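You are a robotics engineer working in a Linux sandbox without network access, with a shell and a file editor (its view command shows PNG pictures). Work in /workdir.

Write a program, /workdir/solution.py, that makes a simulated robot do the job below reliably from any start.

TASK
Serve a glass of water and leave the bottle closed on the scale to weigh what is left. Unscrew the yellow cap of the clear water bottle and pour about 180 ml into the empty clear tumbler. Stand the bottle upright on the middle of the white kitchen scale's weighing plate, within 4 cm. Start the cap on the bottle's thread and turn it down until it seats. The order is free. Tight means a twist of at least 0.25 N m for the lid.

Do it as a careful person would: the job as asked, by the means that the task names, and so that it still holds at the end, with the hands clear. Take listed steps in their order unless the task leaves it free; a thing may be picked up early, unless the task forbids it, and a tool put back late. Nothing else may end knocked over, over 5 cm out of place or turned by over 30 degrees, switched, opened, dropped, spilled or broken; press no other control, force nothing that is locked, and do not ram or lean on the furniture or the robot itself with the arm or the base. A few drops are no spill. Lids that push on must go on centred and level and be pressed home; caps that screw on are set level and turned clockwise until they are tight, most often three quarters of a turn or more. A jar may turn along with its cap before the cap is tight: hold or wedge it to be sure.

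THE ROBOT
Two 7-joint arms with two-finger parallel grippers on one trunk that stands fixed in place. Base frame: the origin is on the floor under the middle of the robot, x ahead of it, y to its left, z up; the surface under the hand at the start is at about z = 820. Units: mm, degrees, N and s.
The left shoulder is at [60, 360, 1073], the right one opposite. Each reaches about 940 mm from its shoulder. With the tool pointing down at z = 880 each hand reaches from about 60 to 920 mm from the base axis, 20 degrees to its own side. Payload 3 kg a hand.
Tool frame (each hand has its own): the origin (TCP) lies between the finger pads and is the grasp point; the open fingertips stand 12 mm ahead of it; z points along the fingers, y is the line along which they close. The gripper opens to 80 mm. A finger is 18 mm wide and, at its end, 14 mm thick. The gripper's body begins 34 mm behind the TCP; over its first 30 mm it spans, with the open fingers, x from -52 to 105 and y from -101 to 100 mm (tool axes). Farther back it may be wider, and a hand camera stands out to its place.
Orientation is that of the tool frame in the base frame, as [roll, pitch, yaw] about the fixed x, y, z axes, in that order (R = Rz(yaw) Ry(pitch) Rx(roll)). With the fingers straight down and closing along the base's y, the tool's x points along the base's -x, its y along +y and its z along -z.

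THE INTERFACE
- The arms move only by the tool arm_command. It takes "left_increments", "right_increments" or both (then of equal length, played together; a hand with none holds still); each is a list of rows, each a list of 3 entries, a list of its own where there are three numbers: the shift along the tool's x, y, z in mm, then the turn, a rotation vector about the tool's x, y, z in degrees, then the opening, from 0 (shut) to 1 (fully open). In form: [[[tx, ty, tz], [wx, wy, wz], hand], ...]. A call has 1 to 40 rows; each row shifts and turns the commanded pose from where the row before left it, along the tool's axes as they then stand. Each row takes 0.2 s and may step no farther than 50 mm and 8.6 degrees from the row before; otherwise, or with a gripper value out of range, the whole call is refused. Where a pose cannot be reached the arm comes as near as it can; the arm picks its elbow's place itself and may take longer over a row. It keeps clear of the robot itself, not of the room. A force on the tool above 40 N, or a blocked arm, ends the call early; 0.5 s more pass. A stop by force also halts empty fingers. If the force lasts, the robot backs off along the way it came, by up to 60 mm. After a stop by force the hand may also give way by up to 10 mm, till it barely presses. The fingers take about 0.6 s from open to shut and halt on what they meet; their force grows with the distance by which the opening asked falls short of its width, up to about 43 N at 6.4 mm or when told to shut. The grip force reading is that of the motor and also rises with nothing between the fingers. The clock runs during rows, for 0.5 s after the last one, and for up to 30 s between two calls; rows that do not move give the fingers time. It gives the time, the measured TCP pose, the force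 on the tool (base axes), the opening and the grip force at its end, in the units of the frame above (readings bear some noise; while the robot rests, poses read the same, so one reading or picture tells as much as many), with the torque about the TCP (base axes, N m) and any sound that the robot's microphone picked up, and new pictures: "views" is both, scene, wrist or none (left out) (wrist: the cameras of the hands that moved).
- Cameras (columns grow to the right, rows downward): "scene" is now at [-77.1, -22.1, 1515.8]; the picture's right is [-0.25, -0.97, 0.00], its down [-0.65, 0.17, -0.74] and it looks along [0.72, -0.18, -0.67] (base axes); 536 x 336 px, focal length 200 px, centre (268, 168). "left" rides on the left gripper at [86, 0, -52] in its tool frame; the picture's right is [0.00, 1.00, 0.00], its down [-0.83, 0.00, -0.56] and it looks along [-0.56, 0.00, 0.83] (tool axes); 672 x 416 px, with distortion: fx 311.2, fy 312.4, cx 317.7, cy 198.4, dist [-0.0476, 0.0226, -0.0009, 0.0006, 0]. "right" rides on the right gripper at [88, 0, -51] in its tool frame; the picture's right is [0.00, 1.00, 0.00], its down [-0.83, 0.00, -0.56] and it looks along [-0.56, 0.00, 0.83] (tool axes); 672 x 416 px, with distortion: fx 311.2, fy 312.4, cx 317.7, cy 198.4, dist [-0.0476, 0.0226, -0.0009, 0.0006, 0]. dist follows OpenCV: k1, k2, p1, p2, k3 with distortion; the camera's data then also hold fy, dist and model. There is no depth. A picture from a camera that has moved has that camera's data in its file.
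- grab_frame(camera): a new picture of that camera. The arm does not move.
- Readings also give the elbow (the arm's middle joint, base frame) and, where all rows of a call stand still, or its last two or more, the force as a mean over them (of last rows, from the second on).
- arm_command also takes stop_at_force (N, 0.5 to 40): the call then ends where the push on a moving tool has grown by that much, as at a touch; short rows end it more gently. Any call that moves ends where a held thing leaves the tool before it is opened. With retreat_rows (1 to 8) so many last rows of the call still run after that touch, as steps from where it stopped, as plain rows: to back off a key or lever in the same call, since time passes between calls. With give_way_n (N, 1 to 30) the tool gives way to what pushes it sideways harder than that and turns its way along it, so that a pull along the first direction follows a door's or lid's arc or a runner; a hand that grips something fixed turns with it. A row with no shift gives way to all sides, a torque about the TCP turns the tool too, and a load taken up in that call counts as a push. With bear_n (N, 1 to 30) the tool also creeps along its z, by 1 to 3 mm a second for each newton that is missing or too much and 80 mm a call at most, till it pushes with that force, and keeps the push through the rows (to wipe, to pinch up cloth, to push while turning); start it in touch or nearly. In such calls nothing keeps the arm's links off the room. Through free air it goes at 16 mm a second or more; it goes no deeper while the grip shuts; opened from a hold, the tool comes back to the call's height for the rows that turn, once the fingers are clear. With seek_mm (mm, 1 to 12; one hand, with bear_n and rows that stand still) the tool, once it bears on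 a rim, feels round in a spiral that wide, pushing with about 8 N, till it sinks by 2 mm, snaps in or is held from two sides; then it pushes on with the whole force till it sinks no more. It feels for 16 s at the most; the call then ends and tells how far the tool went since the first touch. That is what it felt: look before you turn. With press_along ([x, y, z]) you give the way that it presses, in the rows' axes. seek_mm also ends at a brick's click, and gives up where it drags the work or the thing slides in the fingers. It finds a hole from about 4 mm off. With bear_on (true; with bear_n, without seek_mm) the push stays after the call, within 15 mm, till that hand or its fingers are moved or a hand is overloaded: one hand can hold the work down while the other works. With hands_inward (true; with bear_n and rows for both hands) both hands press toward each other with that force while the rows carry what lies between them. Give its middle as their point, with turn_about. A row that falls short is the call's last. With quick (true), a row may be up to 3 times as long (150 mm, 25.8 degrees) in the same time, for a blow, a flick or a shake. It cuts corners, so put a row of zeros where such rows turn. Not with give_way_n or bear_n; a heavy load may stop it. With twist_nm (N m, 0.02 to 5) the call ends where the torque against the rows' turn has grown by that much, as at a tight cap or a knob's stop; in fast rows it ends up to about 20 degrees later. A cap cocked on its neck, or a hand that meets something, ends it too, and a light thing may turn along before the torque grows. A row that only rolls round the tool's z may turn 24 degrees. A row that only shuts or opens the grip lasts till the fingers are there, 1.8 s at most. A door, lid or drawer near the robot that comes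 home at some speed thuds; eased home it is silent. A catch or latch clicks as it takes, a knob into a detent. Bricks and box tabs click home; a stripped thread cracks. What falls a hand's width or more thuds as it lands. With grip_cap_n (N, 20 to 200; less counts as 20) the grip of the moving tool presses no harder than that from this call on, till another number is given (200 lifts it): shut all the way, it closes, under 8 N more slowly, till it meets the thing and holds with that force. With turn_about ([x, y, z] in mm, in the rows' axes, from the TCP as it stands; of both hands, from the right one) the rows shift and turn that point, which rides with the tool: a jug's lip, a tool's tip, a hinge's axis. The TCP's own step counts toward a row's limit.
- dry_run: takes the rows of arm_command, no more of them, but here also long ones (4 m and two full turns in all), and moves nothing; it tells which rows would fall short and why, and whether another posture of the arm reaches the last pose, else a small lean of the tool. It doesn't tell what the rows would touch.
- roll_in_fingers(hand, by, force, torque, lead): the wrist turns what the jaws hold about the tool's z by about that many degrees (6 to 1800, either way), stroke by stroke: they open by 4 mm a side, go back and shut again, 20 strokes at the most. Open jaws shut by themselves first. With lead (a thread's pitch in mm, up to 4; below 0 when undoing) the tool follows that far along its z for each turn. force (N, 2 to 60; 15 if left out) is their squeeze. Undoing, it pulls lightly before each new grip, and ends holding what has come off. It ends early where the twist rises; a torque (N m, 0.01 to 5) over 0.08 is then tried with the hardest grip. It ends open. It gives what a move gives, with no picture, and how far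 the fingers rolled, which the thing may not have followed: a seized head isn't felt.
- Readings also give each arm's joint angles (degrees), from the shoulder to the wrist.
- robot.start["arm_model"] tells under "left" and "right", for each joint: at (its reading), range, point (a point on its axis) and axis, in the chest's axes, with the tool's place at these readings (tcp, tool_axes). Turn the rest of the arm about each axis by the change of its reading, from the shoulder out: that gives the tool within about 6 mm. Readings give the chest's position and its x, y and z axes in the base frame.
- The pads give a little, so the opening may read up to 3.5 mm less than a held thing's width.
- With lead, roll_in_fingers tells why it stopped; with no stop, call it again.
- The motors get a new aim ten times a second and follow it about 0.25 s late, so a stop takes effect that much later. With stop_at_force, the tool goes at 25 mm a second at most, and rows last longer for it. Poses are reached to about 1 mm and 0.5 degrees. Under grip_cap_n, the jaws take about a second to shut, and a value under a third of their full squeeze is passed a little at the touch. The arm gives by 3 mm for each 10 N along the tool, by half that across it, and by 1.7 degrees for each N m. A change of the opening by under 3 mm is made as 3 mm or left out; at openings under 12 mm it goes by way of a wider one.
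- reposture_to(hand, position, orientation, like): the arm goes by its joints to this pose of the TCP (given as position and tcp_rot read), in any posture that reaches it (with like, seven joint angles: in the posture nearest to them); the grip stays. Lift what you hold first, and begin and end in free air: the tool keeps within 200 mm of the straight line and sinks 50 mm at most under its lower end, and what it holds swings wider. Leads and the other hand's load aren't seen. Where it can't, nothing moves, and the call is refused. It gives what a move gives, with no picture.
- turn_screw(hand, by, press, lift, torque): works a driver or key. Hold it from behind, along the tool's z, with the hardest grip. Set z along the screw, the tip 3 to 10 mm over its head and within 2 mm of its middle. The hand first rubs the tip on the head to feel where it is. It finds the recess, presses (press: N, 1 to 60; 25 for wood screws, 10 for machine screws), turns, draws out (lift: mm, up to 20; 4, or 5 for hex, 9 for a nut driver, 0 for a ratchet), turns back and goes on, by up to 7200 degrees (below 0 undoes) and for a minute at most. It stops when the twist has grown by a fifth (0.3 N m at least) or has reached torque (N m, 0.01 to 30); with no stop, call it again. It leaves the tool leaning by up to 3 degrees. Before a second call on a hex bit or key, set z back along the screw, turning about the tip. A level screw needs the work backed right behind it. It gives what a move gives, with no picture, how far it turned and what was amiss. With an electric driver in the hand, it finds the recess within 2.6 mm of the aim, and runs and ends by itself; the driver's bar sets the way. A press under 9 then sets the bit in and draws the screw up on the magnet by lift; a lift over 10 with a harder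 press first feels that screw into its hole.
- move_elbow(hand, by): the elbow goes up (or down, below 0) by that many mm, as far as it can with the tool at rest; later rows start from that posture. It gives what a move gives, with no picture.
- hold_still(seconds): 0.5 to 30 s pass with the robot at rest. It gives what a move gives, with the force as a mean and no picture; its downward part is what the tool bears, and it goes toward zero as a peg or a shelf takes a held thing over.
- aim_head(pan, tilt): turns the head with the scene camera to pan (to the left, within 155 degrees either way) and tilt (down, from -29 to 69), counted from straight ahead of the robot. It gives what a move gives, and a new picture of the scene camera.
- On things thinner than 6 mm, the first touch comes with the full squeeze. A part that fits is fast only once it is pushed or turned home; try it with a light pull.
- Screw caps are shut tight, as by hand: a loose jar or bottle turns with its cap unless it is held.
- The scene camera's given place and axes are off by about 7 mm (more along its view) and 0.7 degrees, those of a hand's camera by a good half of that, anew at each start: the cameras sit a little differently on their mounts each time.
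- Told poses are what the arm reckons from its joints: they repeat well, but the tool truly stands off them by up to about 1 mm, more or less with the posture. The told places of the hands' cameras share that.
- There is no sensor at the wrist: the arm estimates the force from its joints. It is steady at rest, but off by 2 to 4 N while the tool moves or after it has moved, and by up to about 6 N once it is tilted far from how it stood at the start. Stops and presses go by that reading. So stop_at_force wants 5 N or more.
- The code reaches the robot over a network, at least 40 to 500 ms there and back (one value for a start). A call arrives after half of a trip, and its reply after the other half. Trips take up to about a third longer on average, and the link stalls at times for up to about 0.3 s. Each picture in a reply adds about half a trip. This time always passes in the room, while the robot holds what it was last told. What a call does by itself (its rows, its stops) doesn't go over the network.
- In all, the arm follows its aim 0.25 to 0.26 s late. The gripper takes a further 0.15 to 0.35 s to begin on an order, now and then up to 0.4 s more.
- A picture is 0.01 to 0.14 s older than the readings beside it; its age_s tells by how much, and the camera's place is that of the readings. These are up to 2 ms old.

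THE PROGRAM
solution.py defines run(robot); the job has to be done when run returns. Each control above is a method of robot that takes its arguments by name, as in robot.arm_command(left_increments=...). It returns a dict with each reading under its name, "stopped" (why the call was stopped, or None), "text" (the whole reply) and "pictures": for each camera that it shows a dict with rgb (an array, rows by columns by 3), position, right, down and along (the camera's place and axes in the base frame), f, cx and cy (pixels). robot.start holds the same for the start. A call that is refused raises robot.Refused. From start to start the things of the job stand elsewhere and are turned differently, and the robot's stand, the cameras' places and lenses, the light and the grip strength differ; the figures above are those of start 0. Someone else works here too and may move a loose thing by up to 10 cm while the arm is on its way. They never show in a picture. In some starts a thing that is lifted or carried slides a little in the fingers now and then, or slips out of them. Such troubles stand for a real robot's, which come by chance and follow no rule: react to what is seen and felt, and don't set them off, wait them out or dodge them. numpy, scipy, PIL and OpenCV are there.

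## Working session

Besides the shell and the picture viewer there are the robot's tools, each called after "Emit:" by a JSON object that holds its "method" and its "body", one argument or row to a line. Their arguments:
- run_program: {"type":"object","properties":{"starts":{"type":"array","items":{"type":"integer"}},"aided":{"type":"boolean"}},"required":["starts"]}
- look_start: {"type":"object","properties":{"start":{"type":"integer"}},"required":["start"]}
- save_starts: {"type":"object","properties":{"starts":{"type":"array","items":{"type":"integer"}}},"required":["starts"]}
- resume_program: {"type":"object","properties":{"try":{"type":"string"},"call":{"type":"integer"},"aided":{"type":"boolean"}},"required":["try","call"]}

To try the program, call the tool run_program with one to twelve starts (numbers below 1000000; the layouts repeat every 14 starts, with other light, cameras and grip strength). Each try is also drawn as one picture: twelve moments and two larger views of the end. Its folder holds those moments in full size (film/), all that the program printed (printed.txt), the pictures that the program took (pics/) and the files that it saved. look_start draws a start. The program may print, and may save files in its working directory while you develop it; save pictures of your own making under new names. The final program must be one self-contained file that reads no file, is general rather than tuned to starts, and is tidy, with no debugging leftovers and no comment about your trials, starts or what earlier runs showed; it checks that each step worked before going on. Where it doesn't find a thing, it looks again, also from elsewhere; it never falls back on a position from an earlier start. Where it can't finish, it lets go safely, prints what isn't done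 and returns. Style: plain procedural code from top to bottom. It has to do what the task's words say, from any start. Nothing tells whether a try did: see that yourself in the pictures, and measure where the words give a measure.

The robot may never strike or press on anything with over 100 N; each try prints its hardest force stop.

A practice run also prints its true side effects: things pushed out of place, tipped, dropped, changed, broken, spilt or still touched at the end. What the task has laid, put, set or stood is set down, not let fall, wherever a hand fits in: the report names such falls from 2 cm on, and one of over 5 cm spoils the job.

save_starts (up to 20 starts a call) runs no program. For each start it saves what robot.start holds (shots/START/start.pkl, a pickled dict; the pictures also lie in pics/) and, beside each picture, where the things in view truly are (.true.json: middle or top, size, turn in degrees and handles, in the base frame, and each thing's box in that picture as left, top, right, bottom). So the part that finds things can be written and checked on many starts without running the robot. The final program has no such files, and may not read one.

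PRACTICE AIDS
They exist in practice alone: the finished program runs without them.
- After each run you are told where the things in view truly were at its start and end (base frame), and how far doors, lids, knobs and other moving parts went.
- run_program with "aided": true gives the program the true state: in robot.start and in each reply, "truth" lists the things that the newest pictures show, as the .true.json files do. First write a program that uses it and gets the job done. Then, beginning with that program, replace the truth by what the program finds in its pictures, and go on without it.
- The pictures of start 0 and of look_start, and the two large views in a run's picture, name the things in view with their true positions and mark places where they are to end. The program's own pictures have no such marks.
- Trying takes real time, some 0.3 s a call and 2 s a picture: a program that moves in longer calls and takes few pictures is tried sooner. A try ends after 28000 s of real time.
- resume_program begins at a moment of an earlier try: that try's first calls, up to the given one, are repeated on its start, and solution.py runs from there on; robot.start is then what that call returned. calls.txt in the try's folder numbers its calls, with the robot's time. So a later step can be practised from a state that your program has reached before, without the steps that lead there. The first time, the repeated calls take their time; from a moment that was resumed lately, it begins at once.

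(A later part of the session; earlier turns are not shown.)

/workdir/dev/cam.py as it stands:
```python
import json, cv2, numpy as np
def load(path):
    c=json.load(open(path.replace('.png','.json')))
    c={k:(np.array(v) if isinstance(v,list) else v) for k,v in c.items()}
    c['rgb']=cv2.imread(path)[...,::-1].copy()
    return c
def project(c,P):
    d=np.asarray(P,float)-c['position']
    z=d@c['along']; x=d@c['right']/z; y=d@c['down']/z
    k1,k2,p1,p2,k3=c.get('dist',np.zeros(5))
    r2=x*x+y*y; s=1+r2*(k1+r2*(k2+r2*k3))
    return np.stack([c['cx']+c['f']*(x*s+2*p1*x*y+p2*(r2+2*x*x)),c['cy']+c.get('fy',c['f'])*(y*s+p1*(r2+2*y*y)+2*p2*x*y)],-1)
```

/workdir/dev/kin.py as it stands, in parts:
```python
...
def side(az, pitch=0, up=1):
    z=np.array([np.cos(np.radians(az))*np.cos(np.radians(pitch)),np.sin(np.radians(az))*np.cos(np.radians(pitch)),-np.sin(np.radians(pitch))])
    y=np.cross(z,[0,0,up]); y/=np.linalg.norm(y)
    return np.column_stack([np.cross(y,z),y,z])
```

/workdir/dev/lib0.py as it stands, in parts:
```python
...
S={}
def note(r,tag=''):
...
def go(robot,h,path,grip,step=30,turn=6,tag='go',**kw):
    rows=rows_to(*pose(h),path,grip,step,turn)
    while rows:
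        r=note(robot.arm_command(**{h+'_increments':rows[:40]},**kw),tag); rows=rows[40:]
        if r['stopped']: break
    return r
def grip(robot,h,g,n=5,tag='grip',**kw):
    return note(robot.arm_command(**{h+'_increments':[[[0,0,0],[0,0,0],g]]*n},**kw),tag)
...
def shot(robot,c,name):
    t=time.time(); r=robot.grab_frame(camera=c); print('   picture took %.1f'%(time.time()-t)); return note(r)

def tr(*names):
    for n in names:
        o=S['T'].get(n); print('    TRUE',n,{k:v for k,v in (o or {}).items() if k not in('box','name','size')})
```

```bash
cd /workdir; cut -c1-210 runs/005_start0/printed.txt
```

```text
## start t 217.3 wall 57:07 stopped None
    left [794.7, 209.8, 1051.0] [-117.8, -84.2, -46.8] F [0.9, 0.4, -2.9] M [0.36, 0.37, -0.29] w 59.8 42.7 q [15.6, 24.6, 1.4, 106.7, -134.5, 48.6, -38.1]
    right [789.4, -53.2, 1022.5] [-179.9, 25.8, -106.3] F [-1.6, 1.0, 0.3] M [-0.09, -0.25, -0.09] w 30.4 42.2 q [9.0, 40.7, 14.6, 72.6, 14.2, 53.0, -61.9]
## go t 220.1 wall 57:14 stopped None
    left [795.1, 210.4, 1050.0] [-117.0, -84.1, -47.6] F [1.0, -0.3, -0.9] M [0.42, 0.61, -0.31] w 59.8 42.3 q [15.6, 24.7, 1.4, 106.7, -134.6, 48.7, -38.0]
    right [601.1, -421.1, 1148.8] [179.9, 0.1, -119.6] F [-1.3, 0.6, 1.4] M [-0.06, -0.14, 0.03] w 30.4 42.8 q [-7.6, -3.0, 1.1, 110.6, 0.2, 72.6, -67.0]
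## go t 223.7 wall 57:20 stopped None
    left [742.9, -179.1, 940.3] [-175.5, -88.1, -19.3] F [0.1, -2.0, 0.7] M [0.44, 0.78, 0.03] w 59.8 42.3 q [33.2, 56.0, 12.4, 72.1, -143.8, 46.4, -37.4]
    right [601.6, -420.6, 1148.9] [179.9, 0.0, -119.5] F [-0.7, 1.1, -0.8] M [-0.12, -0.11, -0.07] w 30.4 42.7 q [-7.5, -2.9, 1.1, 110.4, 0.1, 72.6, -66.9]
## go t 225.8 wall 57:24 stopped stopped in row 5 (left hand): the force on the tool changed by as much as was asked; the commanded pose now lies on the row's line, as far along as the tool got
    left [743.3, -178.6, 933.2] [-175.5, -88.0, -19.7] F [0.2, -1.8, 1.2] M [0.49, 0.82, 0.08] w 59.8 42.1 q [33.3, 56.7, 12.1, 71.8, -144.5, 46.1, -36.6]
    right [601.6, -420.8, 1148.9] [179.9, 0.0, -119.6] F [-1.6, 1.0, -0.6] M [-0.11, -0.19, -0.05] w 30.4 43.1 q [-7.5, -2.9, 1.1, 110.4, 0.1, 72.6, -66.9]
    TEXT ["stopped in row 5 (left hand): the force on the tool changed by as much as was asked; the commanded pose now lies on the row's line, as far along as the tool got"]
## grip t 227.2 wall 57:26 stopped None
    left [743.3, -178.7, 933.5] [-176.1, -88.0, -19.2] F [0.4, -2.1, 2.5] M [0.45, 0.66, 0.05] w 79.8 0.1 q [33.3, 56.7, 12.1, 71.7, -144.5, 46.1, -36.6]
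    right [601.5, -420.7, 1148.9] [179.9, 0.0, -119.6] F [-1.5, 1.0, -0.7] M [-0.12, -0.18, -0.04] w 30.4 42.3 q [-7.5, -2.9, 1.1, 110.4, 0.1, 72.6, -66.9]
## go t 229.0 wall 57:29 stopped None
    left [743.0, -178.8, 933.6] [-176.2, -88.0, -19.1] F [0.6, -1.7, 2.1] M [0.41, 0.57, -0.06] w 79.8 0.1 q [33.3, 56.7, 12.1, 71.7, -144.5, 46.1, -36.6]
    right [580.8, -281.5, 982.1] [-179.9, 20.2, -127.7] F [-0.2, -0.2, -0.4] M [0.11, 0.04, 0.16] w 30.4 42.7 q [0.4, -1.3, 6.5, 138.5, 28.4, 31.4, -68.3]
   picture took 2.4
    TRUE water bottle {'centre': [749.0, -180.0, 944.0], 'yaw': -109.0, 'tilt': 0, 'foot_top_z': [838.0, 1051.0]}
    TRUE kitchen scale {'centre': [729.0, -180.0, 829.0], 'yaw': -90.0, 'tilt': 0, 'foot_top_z': [820.0, 838.0]}
## grip t 231.5 wall 57:34 stopped None
    left [743.0, -178.9, 934.0] [-173.6, -88.0, -21.6] F [0.9, -0.7, 4.4] M [0.46, 0.54, -0.08] w 59.5 43.9 q [33.4, 56.6, 12.1, 71.7, -144.3, 46.2, -36.8]
    right [580.7, -281.7, 981.8] [180.0, 20.2, -127.7] F [0.5, -0.1, -0.1] M [0.08, 0.11, 0.15] w 30.4 42.7 q [0.4, -1.3, 6.4, 138.6, 28.5, 31.5, -68.5]
## go t 236.6 wall 57:43 stopped None
    left [742.9, -179.0, 934.0] [-174.4, -88.0, -20.9] F [1.2, -1.7, 5.4] M [0.44, 0.58, -0.11] w 59.5 43.1 q [33.4, 56.6, 12.0, 71.8, -144.4, 46.2, -36.7]
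    right [747.6, -181.8, 1110.9] [179.9, -0.2, 24.6] F [-2.0, -1.4, -1.2] M [0.08, -0.23, -0.02] w 30.4 42.7 q [-2.4, 31.8, 24.4, 70.3, -12.8, 80.2, -183.8]
   picture took 1.4
    TRUE water bottle {'centre': [749.0, -180.0, 944.0], 'yaw': -109.0, 'tilt': 0, 'foot_top_z': [838.0, 1051.0]}
    TRUE lid {'centre': [748.0, -181.0, 1107.0], 'yaw': -98.0, 'tilt': 0, 'foot_top_z': [1100.0, 1113.0]}
## go t 238.2 wall 57:48 stopped None
    right [747.0, -181.0, 1068.5] [179.9, -0.2, 25.0] F [-0.4, -0.7, -0.4] M [-0.13, 0.07, 0.08] w 30.4 42.8 q [-3.1, 32.1, 24.3, 76.2, -13.2, 74.2, -183.6]
## go t 240.1 wall 57:52 stopped stopped in row 6 (right hand): the force on the tool changed by as much as was asked; the commanded pose now lies on the row's line, as far along as the tool got
    right [746.6, -180.6, 1061.5] [-179.8, 0.1, 25.5] F [-1.6, -0.4, 1.1] M [-0.09, -0.12, 0.1] w 30.4 42.6 q [-3.2, 32.5, 24.4, 76.5, -13.2, 73.9, -184.0]
    TEXT ["stopped in row 6 (right hand): the force on the tool changed by as much as was asked; the commanded pose now lies on the row's line, as far along as the tool got"]
   picture took 1.4
    TRUE water bottle {'centre': [749.0, -180.0, 945.0], 'yaw': -109.0, 'tilt': 0, 'foot_top_z': [838.0, 1051.0]}
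    TRUE lid {'centre': [747.0, -180.0, 1058.0], 'yaw': -97.0, 'tilt': 1, 'foot_top_z': [1051.0, 1064.0]}
## turn t 242.7 wall 58:00 stopped None
    right [747.1, -180.1, 1061.3] [-179.5, 0.2, -33.9] F [0.1, 2.0, 6.2] M [-0.09, -0.3, 0.04] w 30.4 42.3 q [2.7, 31.2, 15.9, 77.0, -8.1, 72.7, -127.2]
## turn t 244.8 wall 58:05 stopped None
    right [747.4, -180.3, 1061.0] [-179.9, 0.4, -93.9] F [-1.0, 0.8, 6.9] M [-0.02, -0.25, -0.06] w 30.4 42.1 q [9.1, 30.6, 7.4, 77.0, -3.6, 72.5, -69.6]
## turn t 247.4 wall 58:12 stopped None
    right [747.4, -180.4, 1061.0] [179.8, 0.0, -153.2] F [0.6, 2.4, 6.5] M [-0.02, -0.08, 0.0] w 30.4 42.8 q [15.3, 30.6, -0.9, 76.7, 0.7, 72.8, -12.5]
## turn t 250.0 wall 58:19 stopped None
    right [747.1, -180.2, 1061.0] [179.9, 0.1, 147.3] F [-0.8, -0.9, 7.3] M [0.11, -0.23, 0.11] w 30.4 42.4 q [21.5, 30.7, -9.3, 76.9, 4.9, 72.7, 44.8]
## turn t 252.2 wall 58:24 stopped None
    right [747.1, -179.9, 1061.2] [-179.9, -0.3, 87.5] F [-1.0, 0.8, 5.4] M [-0.05, -0.08, -0.01] w 30.4 42.3 q [27.5, 31.6, -17.6, 76.6, 9.9, 73.4, 102.0]
   picture took 1.4
    TRUE water bottle {'centre': [749.0, -180.0, 944.0], 'yaw': -109.0, 'tilt': 0, 'foot_top_z': [838.0, 1051.0]}
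    TRUE lid {'centre': [747.0, -179.0, 1057.0], 'yaw': -35.0, 'tilt': 0, 'foot_top_z': [1051.0, 1064.0]}
## grip t 254.4 wall 58:30 stopped None
    right [747.1, -180.2, 1061.3] [-179.9, -0.3, 87.5] F [-1.0, -0.3, 0.4] M [-0.08, -0.03, -0.03] w 44.5 0.0 q [27.5, 31.5, -17.6, 76.7, 9.9, 73.3, 102.0]
## back t 257.0 wall 58:37 stopped None
    right [747.0, -180.8, 1056.8] [179.7, 0.2, -79.7] F [-0.3, -0.1, -0.7] M [-0.02, 0.04, 0.1] w 44.5 0.1 q [5.8, 31.1, 11.8, 77.0, -6.1, 72.7, -82.4]
## grip t 258.9 wall 58:41 stopped None
    right [747.3, -180.4, 1057.9] [-179.9, 0.3, -80.0] F [2.0, 0.9, 2.3] M [-0.04, -0.14, 0.12] w 32.0 42.7 q [5.8, 30.9, 11.8, 77.3, -6.0, 72.3, -82.2]
## turn t 261.1 wall 58:46 stopped None
    right [747.4, -180.4, 1058.0] [179.9, 0.3, -115.4] F [2.5, -1.9, 3.0] M [0.22, -0.1, -0.01] w 32.0 43.6 q [9.5, 30.6, 6.8, 77.3, -3.3, 72.1, -48.3]
## turn t 263.2 wall 58:51 stopped None
    right [747.5, -181.2, 1058.2] [179.9, 0.3, -150.2] F [1.4, 1.2, 3.4] M [-0.17, -0.21, -0.04] w 32.0 43.2 q [13.2, 30.3, 1.8, 77.5, -0.7, 71.8, -14.8]
## turn t 265.8 wall 58:57 stopped None
    right [747.5, -181.5, 1058.0] [180.0, 0.1, 174.7] F [1.3, -0.8, 6.4] M [0.0, 0.14, 0.07] w 32.0 42.6 q [17.0, 30.5, -3.3, 77.4, 1.7, 72.0, 19.0]
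## turn t 268.2 wall 59:03 stopped None
    right [747.2, -181.7, 1057.7] [180.0, -0.2, 139.7] F [0.4, 0.6, 6.9] M [0.06, 0.1, 0.06] w 31.7 43.1 q [20.6, 30.8, -8.2, 77.1, 4.6, 72.6, 52.5]
## turn t 270.4 wall 59:08 stopped None
    right [747.1, -181.0, 1057.4] [-179.9, -0.2, 105.0] F [-0.8, 0.0, 6.7] M [-0.03, -0.11, 0.14] w 31.7 42.2 q [24.2, 31.2, -13.1, 77.1, 7.3, 72.7, 85.8]
## still t 271.7 wall 59:11 stopped None
    left [742.6, -179.1, 934.1] [-176.9, -87.7, -18.3] F [0.3, -3.4, 1.9] M [0.42, 0.65, -0.06] w 59.5 43.2 q [33.4, 56.6, 12.0, 71.7, -144.1, 45.8, -36.8]
    right [747.1, -180.9, 1057.4] [-179.9, -0.2, 104.9] F [-0.9, 0.5, 6.7] M [-0.09, -0.11, 0.1] w 31.7 42.8 q [24.3, 31.1, -13.1, 77.2, 7.2, 72.6, 85.9]
   picture took 1.8
    TRUE water bottle {'centre': [749.0, -180.0, 945.0], 'yaw': -109.0, 'tilt': 0, 'foot_top_z': [838.0, 1051.0]}
    TRUE lid {'centre': [747.0, -182.0, 1051.0], 'yaw': 161.0, 'tilt': 21, 'foot_top_z': [1038.0, 1063.0]}
## grip t 273.7 wall 59:16 stopped None
    left [742.7, -178.8, 934.2] [179.8, -87.8, -15.0] F [-0.3, -2.1, 2.2] M [0.32, 0.71, 0.01] w 59.5 43.2 q [33.4, 56.5, 12.0, 71.8, -144.1, 45.9, -36.6]
    right [746.9, -181.0, 1057.5] [-179.8, -0.2, 104.9] F [-1.2, 0.9, -0.5] M [-0.15, -0.12, 0.08] w 43.7 0.0 q [24.3, 31.2, -13.1, 77.1, 7.3, 72.8, 85.9]
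   picture took 1.5
    TRUE water bottle {'centre': [749.0, -180.0, 945.0], 'yaw': -109.0, 'tilt': 0, 'foot_top_z': [838.0, 1051.0]}
    TRUE lid {'centre': [747.0, -182.0, 1051.0], 'yaw': 161.0, 'tilt': 21, 'foot_top_z': [1039.0, 1064.0]}
```

```bash
cd /workdir; P=runs/005_start0/pics; ls $P | grep png | tr '\n' ' '; python3 - <<'E'
import cv2,glob,numpy as np
fs=sorted(glob.glob('runs/005_start0/pics/*right.png'))
fs=[fs[0],'runs/003_start0/pics/037_right.png']+fs[1:3]+['runs/003_start0/pics/035_right.png',fs[-1]]
ims=[]
for k,f in enumerate(fs):
    im=cv2.imread(f)
    im=im[120:330,230:440] if k in(0,1,2) else im[206:416,230:440]
    im=cv2.resize(np.clip(im*1.5,0,255).astype(np.uint8),None,fx=2.6,fy=2.6,interpolation=cv2.INTER_CUBIC)
    cv2.putText(im,f[5:8]+f[-14:-10],(5,15),0,.5,(0,255,255)); ims.append(im)
cv2.imwrite('z.png',np.vstack([np.hstack(ims[:3]),np.hstack(ims[3:])]))
E
```

```text
118_right.png 121_right.png 124_right.png 131_right.png 143_right.png 145_right.png 
```

View /workdir/z.png

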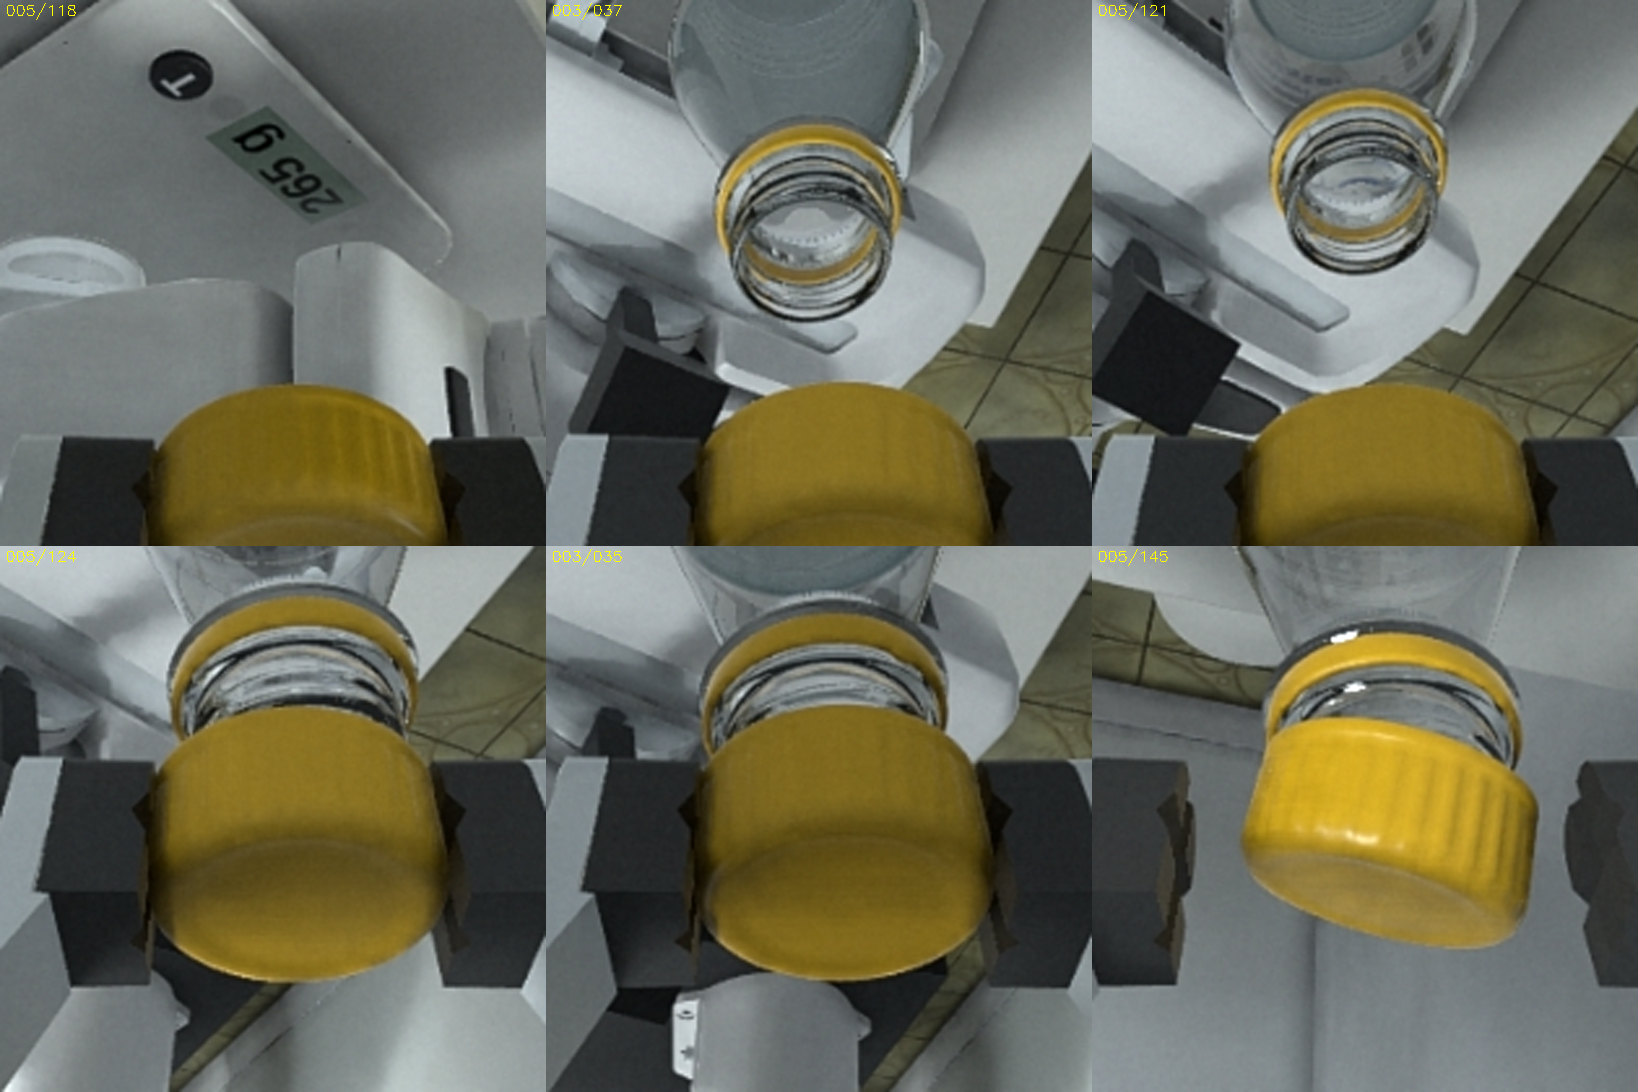

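Emit:
{"method": "save_starts", "body": {
  "starts": [20,21,22,23,24,25,26,27,28,29,30,31,32,33,34,35,36,37,38,39]
}}

```text
shots/20: start.pkl, pics/000_scene.true.json, pics/000_right.true.json, pics/000_left.true.json
shots/21: start.pkl, pics/000_scene.true.json, pics/000_right.true.json, pics/000_left.true.json
shots/22: start.pkl, pics/000_scene.true.json, pics/000_right.true.json, pics/000_left.true.json
shots/23: start.pkl, pics/000_scene.true.json, pics/000_right.true.json, pics/000_left.true.json
shots/24: start.pkl, pics/000_scene.true.json, pics/000_right.true.json, pics/000_left.true.json
shots/25: start.pkl, pics/000_scene.true.json, pics/000_right.true.json, pics/000_left.true.json
shots/26: start.pkl, pics/000_scene.true.json, pics/000_right.true.json, pics/000_left.true.json
shots/27: start.pkl, pics/000_scene.true.json, pics/000_right.true.json, pics/000_left.true.json
shots/28: start.pkl, pics/000_scene.true.json, pics/000_right.true.json, pics/000_left.true.json
shots/29: start.pkl, pics/000_scene.true.json, pics/000_right.true.json, pics/000_left.true.json
shots/30: start.pkl, pics/000_scene.true.json, pics/000_right.true.json, pics/000_left.true.json
shots/31: start.pkl, pics/000_scene.true.json, pics/000_right.true.json, pics/000_left.true.json
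shots/32: start.pkl, pics/000_scene.true.json, pics/000_right.true.json, pics/000_left.true.json
shots/33: start.pkl, pics/000_scene.true.json, pics/000_right.true.json, pics/000_left.true.json
shots/34: start.pkl, pics/000_scene.true.json, pics/000_right.true.json, pics/000_left.true.json
shots/35: start.pkl, pics/000_scene.true.json, pics/000_right.true.json, pics/000_left.true.json
shots/36: start.pkl, pics/000_scene.true.json, pics/000_right.true.json, pics/000_left.true.json
shots/37: start.pkl, pics/000_scene.true.json, pics/000_right.true.json, pics/000_left.true.json
shots/38: start.pkl, pics/000_scene.true.json, pics/000_right.true.json, pics/000_left.true.json
shots/39: start.pkl, pics/000_scene.true.json, pics/000_right.true.json, pics/000_left.true.json
```

```bash
cd /workdir/dev; cat > vis0.py <<'E'
import cv2, numpy as np
from scipy.optimize import least_squares
from scipy.spatial.transform import Rotation as Rot
TABLE=820.
def project(cam, points):
    d = np.asarray(points, float) - cam["position"]
    z = np.maximum(d @ cam["along"], 1.0)
    x, y = d @ cam["right"] / z, d @ cam["down"] / z
    k1, k2, p1, p2, k3 = cam.get("dist", np.zeros(5))
    r2 = np.minimum(x * x + y * y, 4.0)
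    s = 1 + r2 * (k1 + r2 * (k2 + r2 * k3))
    u = x * s + 2 * p1 * x * y + p2 * (r2 + 2 * x * x)
    v = y * s + p1 * (r2 + 2 * y * y) + 2 * p2 * x * y
    return np.stack([cam["cx"] + cam["f"] * u, cam["cy"] + cam.get("fy", cam["f"]) * v], -1)
def on_level(cam, pixels, z):
    K = np.array([[cam["f"], 0, cam["cx"]], [0, cam.get("fy", cam["f"]), cam["cy"]], [0, 0, 1]])
    n = cv2.undistortPoints(np.array(pixels, float).reshape(-1, 1, 2), K, np.array(cam.get("dist", np.zeros(5)),float))[:, 0]
    ray = cam["along"] + n[:, :1] * cam["right"] + n[:, 1:] * cam["down"]
    return cam["position"] + ray * (z - cam["position"][2]) / np.minimum(ray[:, 2:], -1e-3)
def balanced(rgb):
    img = rgb.astype(np.float32) + 1
    grey = img.mean(2)
    return img / np.median(img[grey >= np.median(grey)], axis=0)
def blobs(mask, least):
    n, labels, stats, _ = cv2.connectedComponentsWithStats(mask.astype(np.uint8))
    return [np.argwhere(labels == k)[:, ::-1].astype(float) for k in range(1, n) if stats[k, 4] >= least]
def pads(img):
    out=[]
    for x0,x1 in ((60,300),(340,630)):
        part=cv2.GaussianBlur(img[230:,x0:x1],(0,0),0.8)
        g=part.max(2)
        lo=np.percentile(g,4); hi=np.median(g)
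        m=(g<lo+0.45*(hi-lo))&(part[...,1]<1.35*part[...,0])
        m=cv2.morphologyEx(cv2.morphologyEx(m.astype(np.uint8),cv2.MORPH_CLOSE,np.ones((3,3))),cv2.MORPH_OPEN,cv2.getStructuringElement(cv2.MORPH_ELLIPSE,(13,13)))
        b=max(blobs(m,1),key=len)+[x0,230]
        out.append(b)
    return out
def yellow(img):
    r,g,b=cv2.GaussianBlur(img,(0,0),0.6).transpose(2,0,1)
    return (b<0.52*r)&(g>0.55*r)&(g<0.92*r)&(r>0.2)
def circle(r,z,n=48):
    a=np.linspace(0,2*np.pi,n,endpoint=False)
    return np.column_stack([r*np.cos(a),r*np.sin(a),0*a+z])
WAYS=circle(1,0,16)[:,:2]
def ridge(img):
    g=np.log(cv2.GaussianBlur(img.mean(2),(0,0),0.8))
    return cv2.morphologyEx(g,cv2.MORPH_BLACKHAT,cv2.getStructuringElement(cv2.MORPH_ELLIPSE,(9,9)))
def sample(im,uv):
    uv=uv.astype(np.float32); sh=uv.shape[:-1]
    if uv.ndim==2: uv=uv[None]
    return cv2.remap(im,uv[...,0],uv[...,1],cv2.INTER_LINEAR).reshape(sh+im.shape[2:])
E
cat > t4.py <<'E'
from vis0 import *
import pickle,json
np.set_printoptions(precision=1,suppress=True,linewidth=200)
D=[];tiles=[]
for i in range(40):
    s=pickle.load(open(f'../shots/{i}/start.pkl','rb'))
    T={}
    for c in ['scene','left','right']:
        for o in json.load(open(f'../shots/{i}/pics/000_{c}.true.json'))['things']: T.setdefault(o['name'],o)
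    for h in ['left','right']:
        c=s['pictures'][h]; img=balanced(c['rgb']); P=pads(img)
        v=np.clip(img*150,0,255).astype(np.uint8)
        for b in P:
            m=np.zeros(v.shape[:2],np.uint8); m[b[:,1].astype(int),b[:,0].astype(int)]=1
            v[(m-cv2.erode(m,np.ones((3,3))))>0]=(255,0,0)
        tiles.append(np.hstack([v[250:,100:250],v[250:,410:590]])[::2,::2])
        D.append((i,h,c,T,P,s[h+'_position'],s[h+'_tcp_rot']))
pickle.dump(D,open('D.pkl','wb'))
cv2.imwrite('../z.png',np.vstack([np.hstack(tiles[i:i+8]) for i in range(0,80,8)])[...,::-1])
print(max(b[:,1].max() for d in D for b in d[4]), sorted(int(max(b[:,1].max() for b in d[4])) for d in D)[-10:])
E
python3 t4.py
```

```text
415.0 [386, 386, 386, 389, 389, 390, 396, 401, 401, 415]
```

View /workdir/z.png

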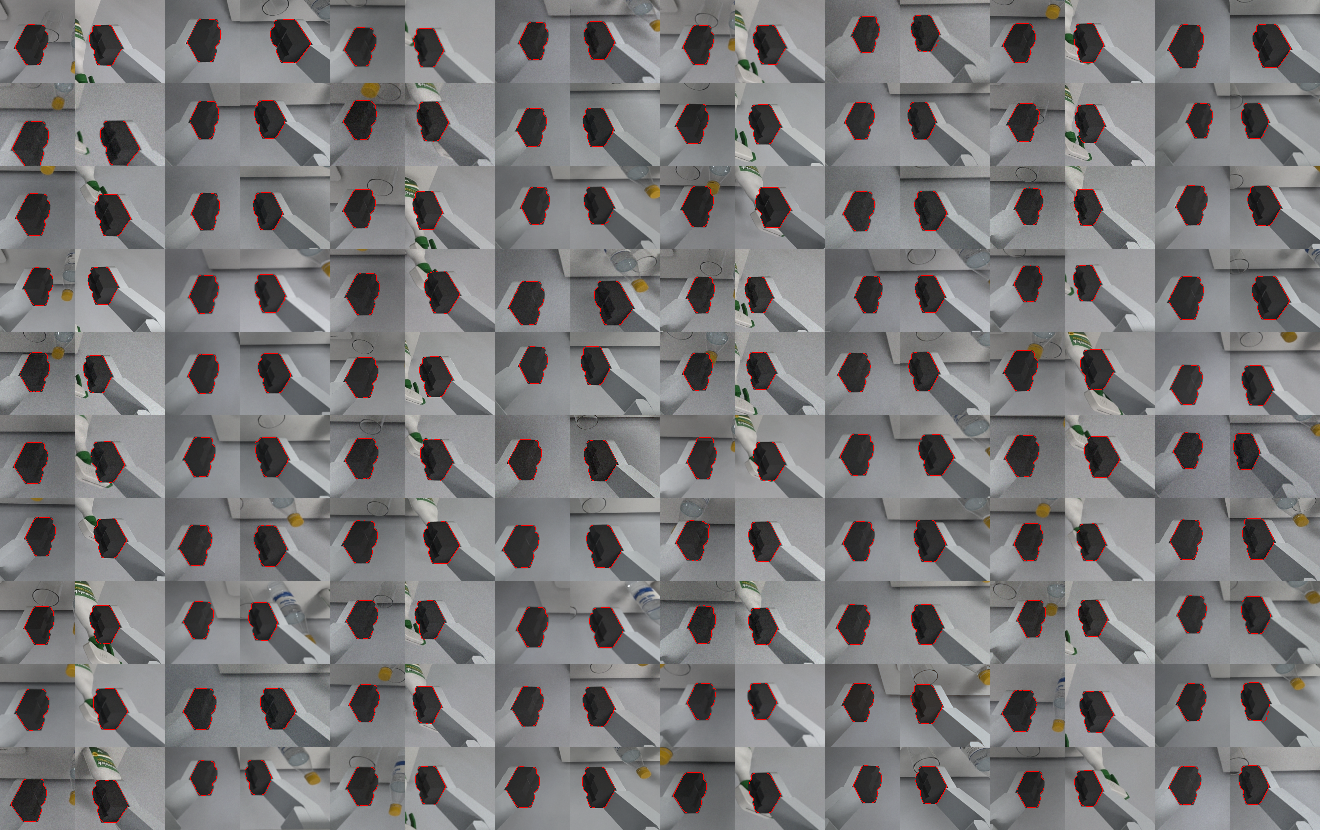

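```bash
cd /workdir/dev; cat > t5.py <<'E'
from vis0 import *
import pickle,json
from scipy.sparse import lil_matrix
np.set_printoptions(precision=2,suppress=True,linewidth=200)
D=pickle.load(open('D.pkl','rb'))
def moved(c,x):
    C=np.column_stack([c['right'],c['down'],c['along']])
    C2=C@Rot.from_rotvec(x[3:],degrees=True).as_matrix()
    return {**c,'position':c['position']+C@x[:3],'right':C2[:,0],'down':C2[:,1],'along':C2[:,2]}
O=[]
for i,h,c,T,P,p,e in D:
    R=Rot.from_euler('xyz',e,degrees=True).as_matrix(); p=np.array(p)
    img=balanced(c['rgb']); o=dict(i=i,h=h,c=c,R=R,p=p,pad=np.array([b.mean(0) for b in P]),T=T)
    o['full']=max(b[:,1].max() for b in P)<414
    # rough calibration for finding things
    pp=p+np.array([[0,-44,3.],[0,44,3.]])@R.T
    x=least_squares(lambda x:np.r_[(project(moved(c,x),pp)-o['pad']).ravel(),x/[30,30,30,.1,.1,.3]],np.zeros(6)).x
    cc=moved(c,x); o['x']=x
    u=project(cc,np.array(T['lid']['centre'])-[0,0,3])
    for b in blobs(yellow(img),60):
        if np.linalg.norm(b.mean(0)-u)<12 and b[:,0].max()<668 and b[:,1].max()<412 and min(np.linalg.norm(b.mean(0)-q) for q in o['pad'])>70:
            o['cap']=(b@WAYS.T).max(0)+.5
    rd=ridge(img); t=np.array(T['tumbler']['centre'])*[1,1,0]
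    best=(0,)
    ring=project(cc,circle(39,910)+t)
    for du in range(-10,11):
        for dv in range(-10,11):
            sc=np.tanh(sample(rd,ring+[du,dv])/.2).mean()
            if sc>best[0]: best=(sc,ring+[du,dv])
    if best[0]>.7:
        ring=best[1]; n=ring-ring.mean(0); n/=np.linalg.norm(n,axis=1)[:,None]
        k=np.linspace(-3,3,25); w=sample(rd,ring[:,None]+k[None,:,None]*n[:,None])**3
        pts=ring+((w*k).sum(1)/w.sum(1))[:,None]*n
        o['rim']=(pts@WAYS.T).max(0)
    if 'kitchen scale tare button' in T:
        u=project(cc,np.array(T['kitchen scale tare button']['handles'][0]))
        if 15<u[0]<650 and 15<u[1]<400:
            g=img.mean(2); x0,y0=(u-18).astype(int).clip(0); w=g[y0:y0+36,x0:x0+36]
            B=blobs(cv2.morphologyEx((w<.65*np.median(w)).astype(np.uint8),cv2.MORPH_CLOSE,np.ones((3,3))),25)
            B=[b for b in B if np.linalg.norm(b.mean(0)+[x0,y0]-u)<8]
            if B: b=max(B,key=len); o['btn']=(b.min(0)+b.max(0))/2+[x0,y0]
    O.append(o)
print([sum(k in o for o in O) for k in('cap','rim','btn')])
def capm(g): return np.vstack([circle(g[3],g[4]),circle(g[3],g[5]-2),circle(g[3]-2,g[5])])
def res(o,x,g,parts=False):
    c=moved(o['c'],x); T=o['T']; r={}
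    r['pad']=(project(c,o['p']+np.array([[g[0],-g[1]+g[8],g[2]],[g[0],g[1]+g[8],g[2]]])@o['R'].T)-o['pad']).ravel()/(1.0 if o['full'] else 3)
    if 'cap' in o: r['cap']=((project(c,capm(g)+np.array(T['lid']['centre'])*[1,1,0])@WAYS.T).max(0)-o['cap'])/1.2
    if 'rim' in o: r['rim']=((project(c,circle(g[6],g[7])+np.array(T['tumbler']['centre'])*[1,1,0])@WAYS.T).max(0)-o['rim'])/1.0
    if 'btn' in o: r['btn']=(project(c,np.array(T['kitchen scale tare button']['handles'][0]))-o['btn'])/.5
    r['prior']=x/[4,4,4,.4,.4,.4]
    return r if parts else np.concatenate(list(r.values()))
g0=np.array([0,44,3,16,1017,1036,39,911,0.]); N=len(O)
def f(v): return np.concatenate([res(o,v[9+6*k:15+6*k],v[:9]) for k,o in enumerate(O)])
v0=np.r_[g0,np.concatenate([o['x'] for o in O])]
L=[len(res(o,o['x'],g0)) for o in O]; Sp=lil_matrix((sum(L),len(v0))); a=0
for k,l in enumerate(L): Sp[a:a+l,:9]=1; Sp[a:a+l,9+6*k:15+6*k]=1; a+=l
v=least_squares(f,v0,jac_sparsity=Sp,loss='soft_l1',x_scale='jac',max_nfev=60).x
g=v[:9]; X=v[9:].reshape(-1,6); print('g',g); print('X std',X.std(0),'mean',X.mean(0))
for key in('pad','cap','rim','btn'):
    print(key,np.concatenate([res(o,X[k],g,1)[key] for k,o in enumerate(O) if key in o]).std())
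# errors with pad-only calibration
E={'left':[],'right':[]};E0=[];Er=[]
for k,o in enumerate(O):
    x=least_squares(lambda x:np.r_[res(o,x,g,1)['pad'],x/[4,4,4,.3,.3,.3]],np.zeros(6)).x
    if 'cap' in o:
        for xx,EE in((x,E[o['h']]),(0*x,E0)):
            c=moved(o['c'],xx); t=np.array(o['T']['lid']['centre'])*[1,1,0]
            EE.append(least_squares(lambda d:(project(c,capm(g)+t+[*d,0])@WAYS.T).max(0)-o['cap'],[0,0]).x)
for n,e in(('left',E['left']),('right',E['right']),('raw',E0)): e=np.array(e); print(n,len(e),e.mean(0),e.std(0),np.abs(e).max(0))
E
time python3 t5.py
```

```text
[60, 56, 46]
g [  10.2    39.51   -5.31   14.77 1018.35 1037.6    38.97  912.31    0.42]
X std [1.95 2.12 4.32 0.28 0.23 0.25] mean [-0.13  1.26 -0.46  0.04  0.01 -0.06]
pad 0.2545544738637625
cap 1.0238436942980307
rim 0.5106799519923705
btn 0.5207073620463112
left 29 [ 0.94 -0.47] [2.77 1.63] [9.5  4.51]
right 31 [-0.11  0.19] [3.63 3.  ] [11.01  6.57]
raw 60 [-1.44 -0.83] [5.61 5.64] [16.63 18.61]
real	0m7.485s
user	0m7.444s
sys	0m0.252s
```

```bash
cd /workdir/dev; python3 - <<'E'
s=open('t5.py').read()
s=s.replace("def res(o,x,g,parts=False):\n","def res(o,x,g,parts=False):\n    g=g.copy(); g[1]=44.7; g[3]=16; g[4]=1017; g[5]=1036; sh=G[0]\n")
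s=s.replace("def capm(g)","G=[.6]\ndef capm(g)")
s=s.replace(".max(0)-o['cap'])/1.2",".max(0)-sh-o['cap'])/1.2")
s=s.replace("x/[4,4,4,.4,.4,.4]","x/[2.5,2.5,5,.3,.3,.3]").replace("x/[4,4,4,.3,.3,.3]","x/[2.5,2.5,5,.25,.25,.25]")
s=s.replace("g=v[:9]; X=","g=v[:9]; g[[1,3,4,5]]=44.7,16,1017,1036; X=")
s+='''
print(np.array([res(o,X[k],g,1)['cap'] for k,o in enumerate(O) if 'cap' in o]).mean(0)*1.2)
for k,o in enumerate(O):
    if 'cap' in o and np.abs(res(o,X[k],g,1)['cap']).max()>2: print(o['i'],o['h'],X[k],res(o,X[k],g,1)['cap'].round(1))
print(np.median(np.abs(E['left']),0),np.median(np.abs(E['right']),0))
'''
open('t5.py','w').write(s)
E
python3 t5.py
```

```text
[60, 56, 46]
g [   0.36   44.7     2.18   16.   1017.   1036.     38.97  911.02    0.56]
X std [2.21 2.39 4.84 0.28 0.23 0.24] mean [-0.01  0.49  0.56  0.03 -0.01 -0.09]
pad 0.2779076420791302
cap 1.0466742698184326
rim 0.5147205237951566
btn 0.5477120580154099
left 29 [ 1.02 -0.34] [2.76 1.59] [9.18 4.06]
right 31 [0.4  0.79] [3.5  3.09] [9.57 7.84]
raw 60 [ 0.57 -0.09] [5.65 5.69] [16.69 21.13]
[ 0.67  0.18  0.24 -0.12  0.18  0.19  0.52  0.85  1.08  0.61  0.39 -0.07  0.   -0.09  0.17  0.33]
28 right [ 3.85 -0.14 -2.63 -0.23 -0.44 -0.05] [ 2.3  2.5  3.2  4.4  7.6 11.9 14.8 12.4 11.8  9.5  6.2  3.   1.7  1.8  2.   1.6]
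[1.34 1.3 ] [2.23 2.04]
```

```bash
cd /workdir/dev; cat >> vis0.py <<'E'
PADS=np.array([[0.4,-44.3,2.2],[0.4,45.1,2.2]])
def shifted(cam, error):
    axes = np.column_stack([cam["right"], cam["down"], cam["along"]])
    right, down, along = (axes @ Rot.from_rotvec(error[3:], degrees=True).as_matrix()).T
    return {**cam, "position": cam["position"] + axes @ error[:3], "right": right, "down": down, "along": along}
def calibrate(cam,p,R):
    seen=np.array([b.mean(0) for b in pads(balanced(cam['rgb']))])
    return least_squares(lambda x:np.r_[(project(shifted(cam,x),p+PADS@R.T)-seen).ravel()/.5,x/[2.5,2.5,5,.25,.25,.25]],np.zeros(6)).x
E
cat > t6.py <<'E'
from vis0 import *
from cam import load
import pickle
np.set_printoptions(precision=2,suppress=True,linewidth=200)
s=pickle.load(open('../shots/0/start.pkl','rb'))
x=calibrate(s['pictures']['right'],np.array(s['right_position']),Rot.from_euler('xyz',s['right_tcp_rot'],degrees=True).as_matrix()); print(x)
def fit(c,b,model,p0,ways,free=2):
    h=(b@ways.T).max(0)+.3
    f=lambda d:(project(c,model+p0+np.r_[d,0,0][:3])@ways.T).max(0)-h
    r=least_squares(f,np.zeros(free)); return p0+np.r_[r.x,0][:3],r.fun
cap=np.vstack([circle(15.5,197),circle(16,203),circle(16,214),circle(14.5,216)])
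for f in ['003_start0/pics/023','003_start0/pics/026']:
    c=shifted(load(f'../runs/{f}_right.png'),x); b=max(blobs(yellow(balanced(c['rgb'])),100),key=len)
    for fr in(2,3): print(f,*fit(c,b,cap,np.array([748,-180,838.]),WAYS,fr))
tiles=[]
for f in ['003_start0/pics/037','005_start0/pics/121','005_start0/pics/124','003_start0/pics/035']:
    c=shifted(load(f'../runs/{f}_right.png'),x); img=balanced(c['rgb']); m=yellow(img)
    ring=np.vstack([circle(15.5,197),circle(15.5,200.5)])
    u=project(c,ring+[748,-180,838]); px=np.argwhere(m)[:,::-1]
    px=px[(px[:,1]<u[:,1].mean()+3)&(px[:,1]>u[:,1].min()-15)&(abs(px[:,0]-u[:,0].mean())<60)]
    a=np.radians(np.arange(-80,81,16)); W=np.column_stack([np.sin(a),-np.cos(a)])
    for fr in(2,3): print(f,*fit(c,px,ring,np.array([748,-180,838.]),W,fr))
    v=np.clip(img*150,0,255).astype(np.uint8); v[m]=(255,0,0); tiles.append(cv2.resize(v[130:400,240:420],None,fx=2,fy=2))
cv2.imwrite('../z.png',np.hstack(tiles)[...,::-1])
E
python3 t6.py
```

```text
[-7.3   6.09 10.16 -0.07 -0.23 -0.15]
003_start0/pics/023 [ 748.94 -179.06  838.  ] [2.28 2.07 2.22 1.64 1.83 1.76 2.14 2.32 1.97 1.27 1.07 1.33 2.25 1.71 1.54 0.62]
003_start0/pics/023 [ 749.58 -175.25  831.3 ] [ 0.51  0.16  0.25 -0.34 -0.18 -0.24  0.15  0.41  0.24 -0.27 -0.5  -0.25  0.68  0.15 -0.   -0.9 ]
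003_start0/pics/026 [ 748.91 -179.16  838.  ] [4.54 3.56 2.86 2.79 2.8  3.21 3.55 5.18 2.99 2.05 1.36 0.96 1.83 1.42 2.41 1.58]
003_start0/pics/026 [ 749.43 -176.01  835.42] [ 1.72  0.25 -0.75 -0.77 -0.64 -0.34 -0.04  1.87  0.27 -0.08 -0.67 -0.89  0.08 -0.38  0.49 -0.4 ]
003_start0/pics/037 [ 746.48 -180.18  838.  ] [ 0.39  1.04  0.76  0.12 -0.82 -0.28 -0.95 -0.36  0.71  0.95  0.8 ]
003_start0/pics/037 [ 744.31 -181.03  833.35] [-0.68  0.41  0.54  0.25 -0.46  0.16 -0.6  -0.23  0.51  0.33 -0.26]
005_start0/pics/121 [ 748.14 -180.24  838.  ] [-0.28  0.97  0.41  0.15 -0.22 -0.29 -0.64 -0.33  0.39  0.45  0.58]
005_start0/pics/121 [ 747.1  -180.87  835.31] [-0.82  0.65  0.3   0.21 -0.04 -0.07 -0.46 -0.26  0.29  0.14  0.04]
005_start0/pics/124 [ 748.2  -180.21  838.  ] [ 0.51  1.4   1.42 -0.25 -0.67 -0.73 -1.27 -0.61  0.7   1.53  1.27]
005_start0/pics/124 [ 746.09 -181.6   834.61] [-1.05  0.45  1.08 -0.05 -0.09 -0.02 -0.7  -0.42  0.37  0.62 -0.26]
003_start0/pics/035 [ 746.89 -180.18  838.  ] [ 1.32  2.3   1.29  0.05 -1.03 -1.39 -1.61 -0.82  0.9   2.06  2.45]
003_start0/pics/035 [ 742.83 -181.8   832.28] [-1.25  0.72  0.72  0.38 -0.07 -0.21 -0.67 -0.5   0.36  0.56 -0.12]
```

View /workdir/z.png

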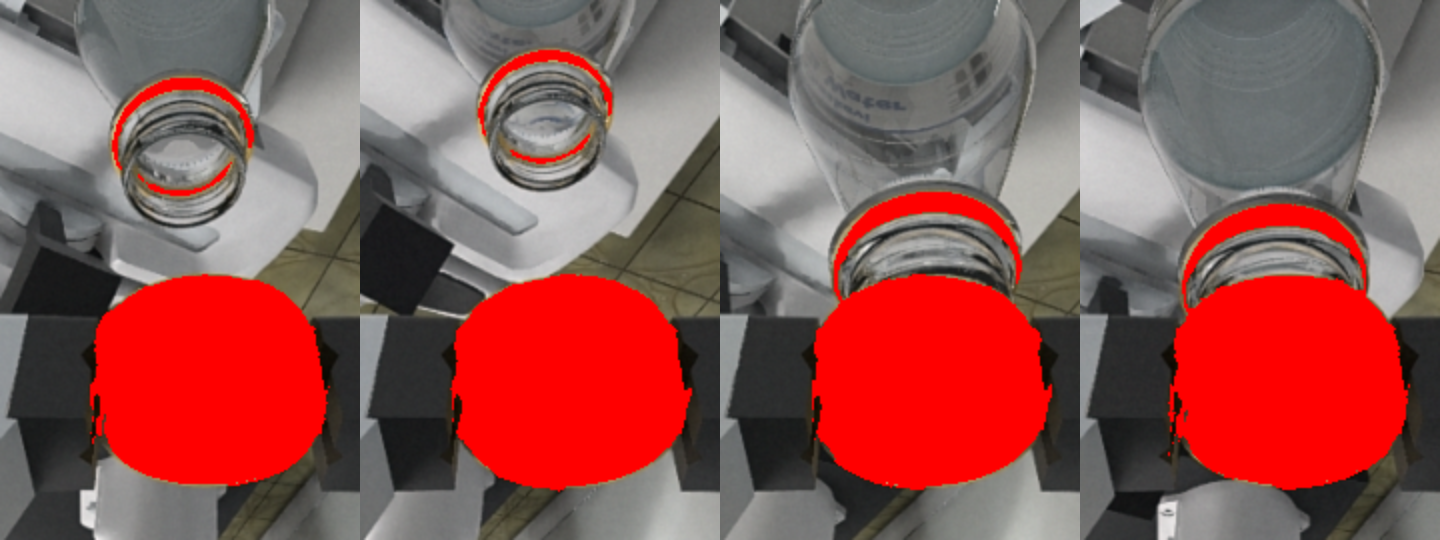

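```bash
cd /workdir/dev; cat > e5.py <<'E'
XR=np.array([-7.3,6.09,10.16,-0.07,-0.23,-0.15])
def ringfit(robot,p0):
    c=shifted(shot(robot,'right','')['pictures']['right'],XR); m=yellow(balanced(c['rgb']))
    ring=np.vstack([circle(15.1,197),circle(15.1,200.5)])
    u=project(c,ring+p0); px=np.argwhere(m)[:,::-1]
    px=px[(px[:,1]<u[:,1].mean()+3)&(px[:,1]>u[:,1].min()-15)&(abs(px[:,0]-u[:,0].mean())<60)]
    a=np.radians(np.arange(-80,81,16)); W=np.column_stack([np.sin(a),-np.cos(a)])
    h=(px@W.T).max(0)+.3
    r=least_squares(lambda d:(project(c,ring+p0+[*d,0])@W.T).max(0)-h,np.zeros(2))
    print('ring',p0[:2]+r.x,r.fun.std()); tr('water bottle','lid')
    return p0[:2]+r.x
def turn(robot,deg,lead,g=0,per=7.5,**kw):
    n=int(round(abs(deg)/per)); s=deg/n
    return note(robot.arm_command(right_increments=[[[0,0,lead*s/360],[0,0,s],g]]*n,**kw),'turn %g'%deg)
def run(robot):
    note(robot.start,'start')
    pan=np.array([747,-180,838.])
    go(robot,'right',[([600,-420,1150],down(60))],0,step=45,turn=8)
    R2=side(-15,2); g2=pan+[0,0,95]-R2[:,2]*4
    go(robot,'left',[(g2+[0,0,130],R2),(g2+[0,0,6],R2)],0,step=40)
    go(robot,'left',[(g2+[0,0,-5],R2)],0,step=3,stop_at_force=5)
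    S['show']=['right']
    go(robot,'right',[([747.2,-181,1130],down(20)),([747.2,-181,1095],down(20))],0,step=45,turn=8)
    a=ringfit(robot,pan)
    note(robot.arm_command(right_increments=[[[0,0,0],[0,0,-22.5],0]]*8),'back')
    b=ringfit(robot,pan)
    c=(a+b)/2
    go(robot,'right',[([*c,1066],down(200))],0)
    go(robot,'right',[([*c,1050],down(200))],0,step=2,stop_at_force=6)
    shot(robot,'right',''); tr('water bottle','lid')
    note(robot.arm_command(right_increments=[[[0,0,0.5],[0,0,0],0]]),'press')
    for i in range(10):
        r=turn(robot,29,3,twist_nm=0.45)
        if r['stopped']: break
    shot(robot,'right',''); tr('water bottle','lid')
    if not r['stopped']:
        grip(robot,'right',0.55,1)
        note(robot.arm_command(right_increments=[[[0,0,0],[0,0,-24],0.55]]*8),'back')
        grip(robot,'right',0,1)
        for i in range(6):
            r=turn(robot,30,3,twist_nm=0.45)
            if r['stopped']: break
    S['show']=['left','right']
    note(robot.hold_still(seconds=0.5),'still')
    shot(robot,'right',''); tr('water bottle','lid')
    for i in range(3):
        r=turn(robot,4,0,per=2)
    shot(robot,'right',''); tr('water bottle','lid')
    grip(robot,'right',0.55,1)
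    shot(robot,'right',''); tr('water bottle','lid')
E
cat kin.py vis0.py lib0.py e5.py > ../solution.py
```

```text
(no output)
```

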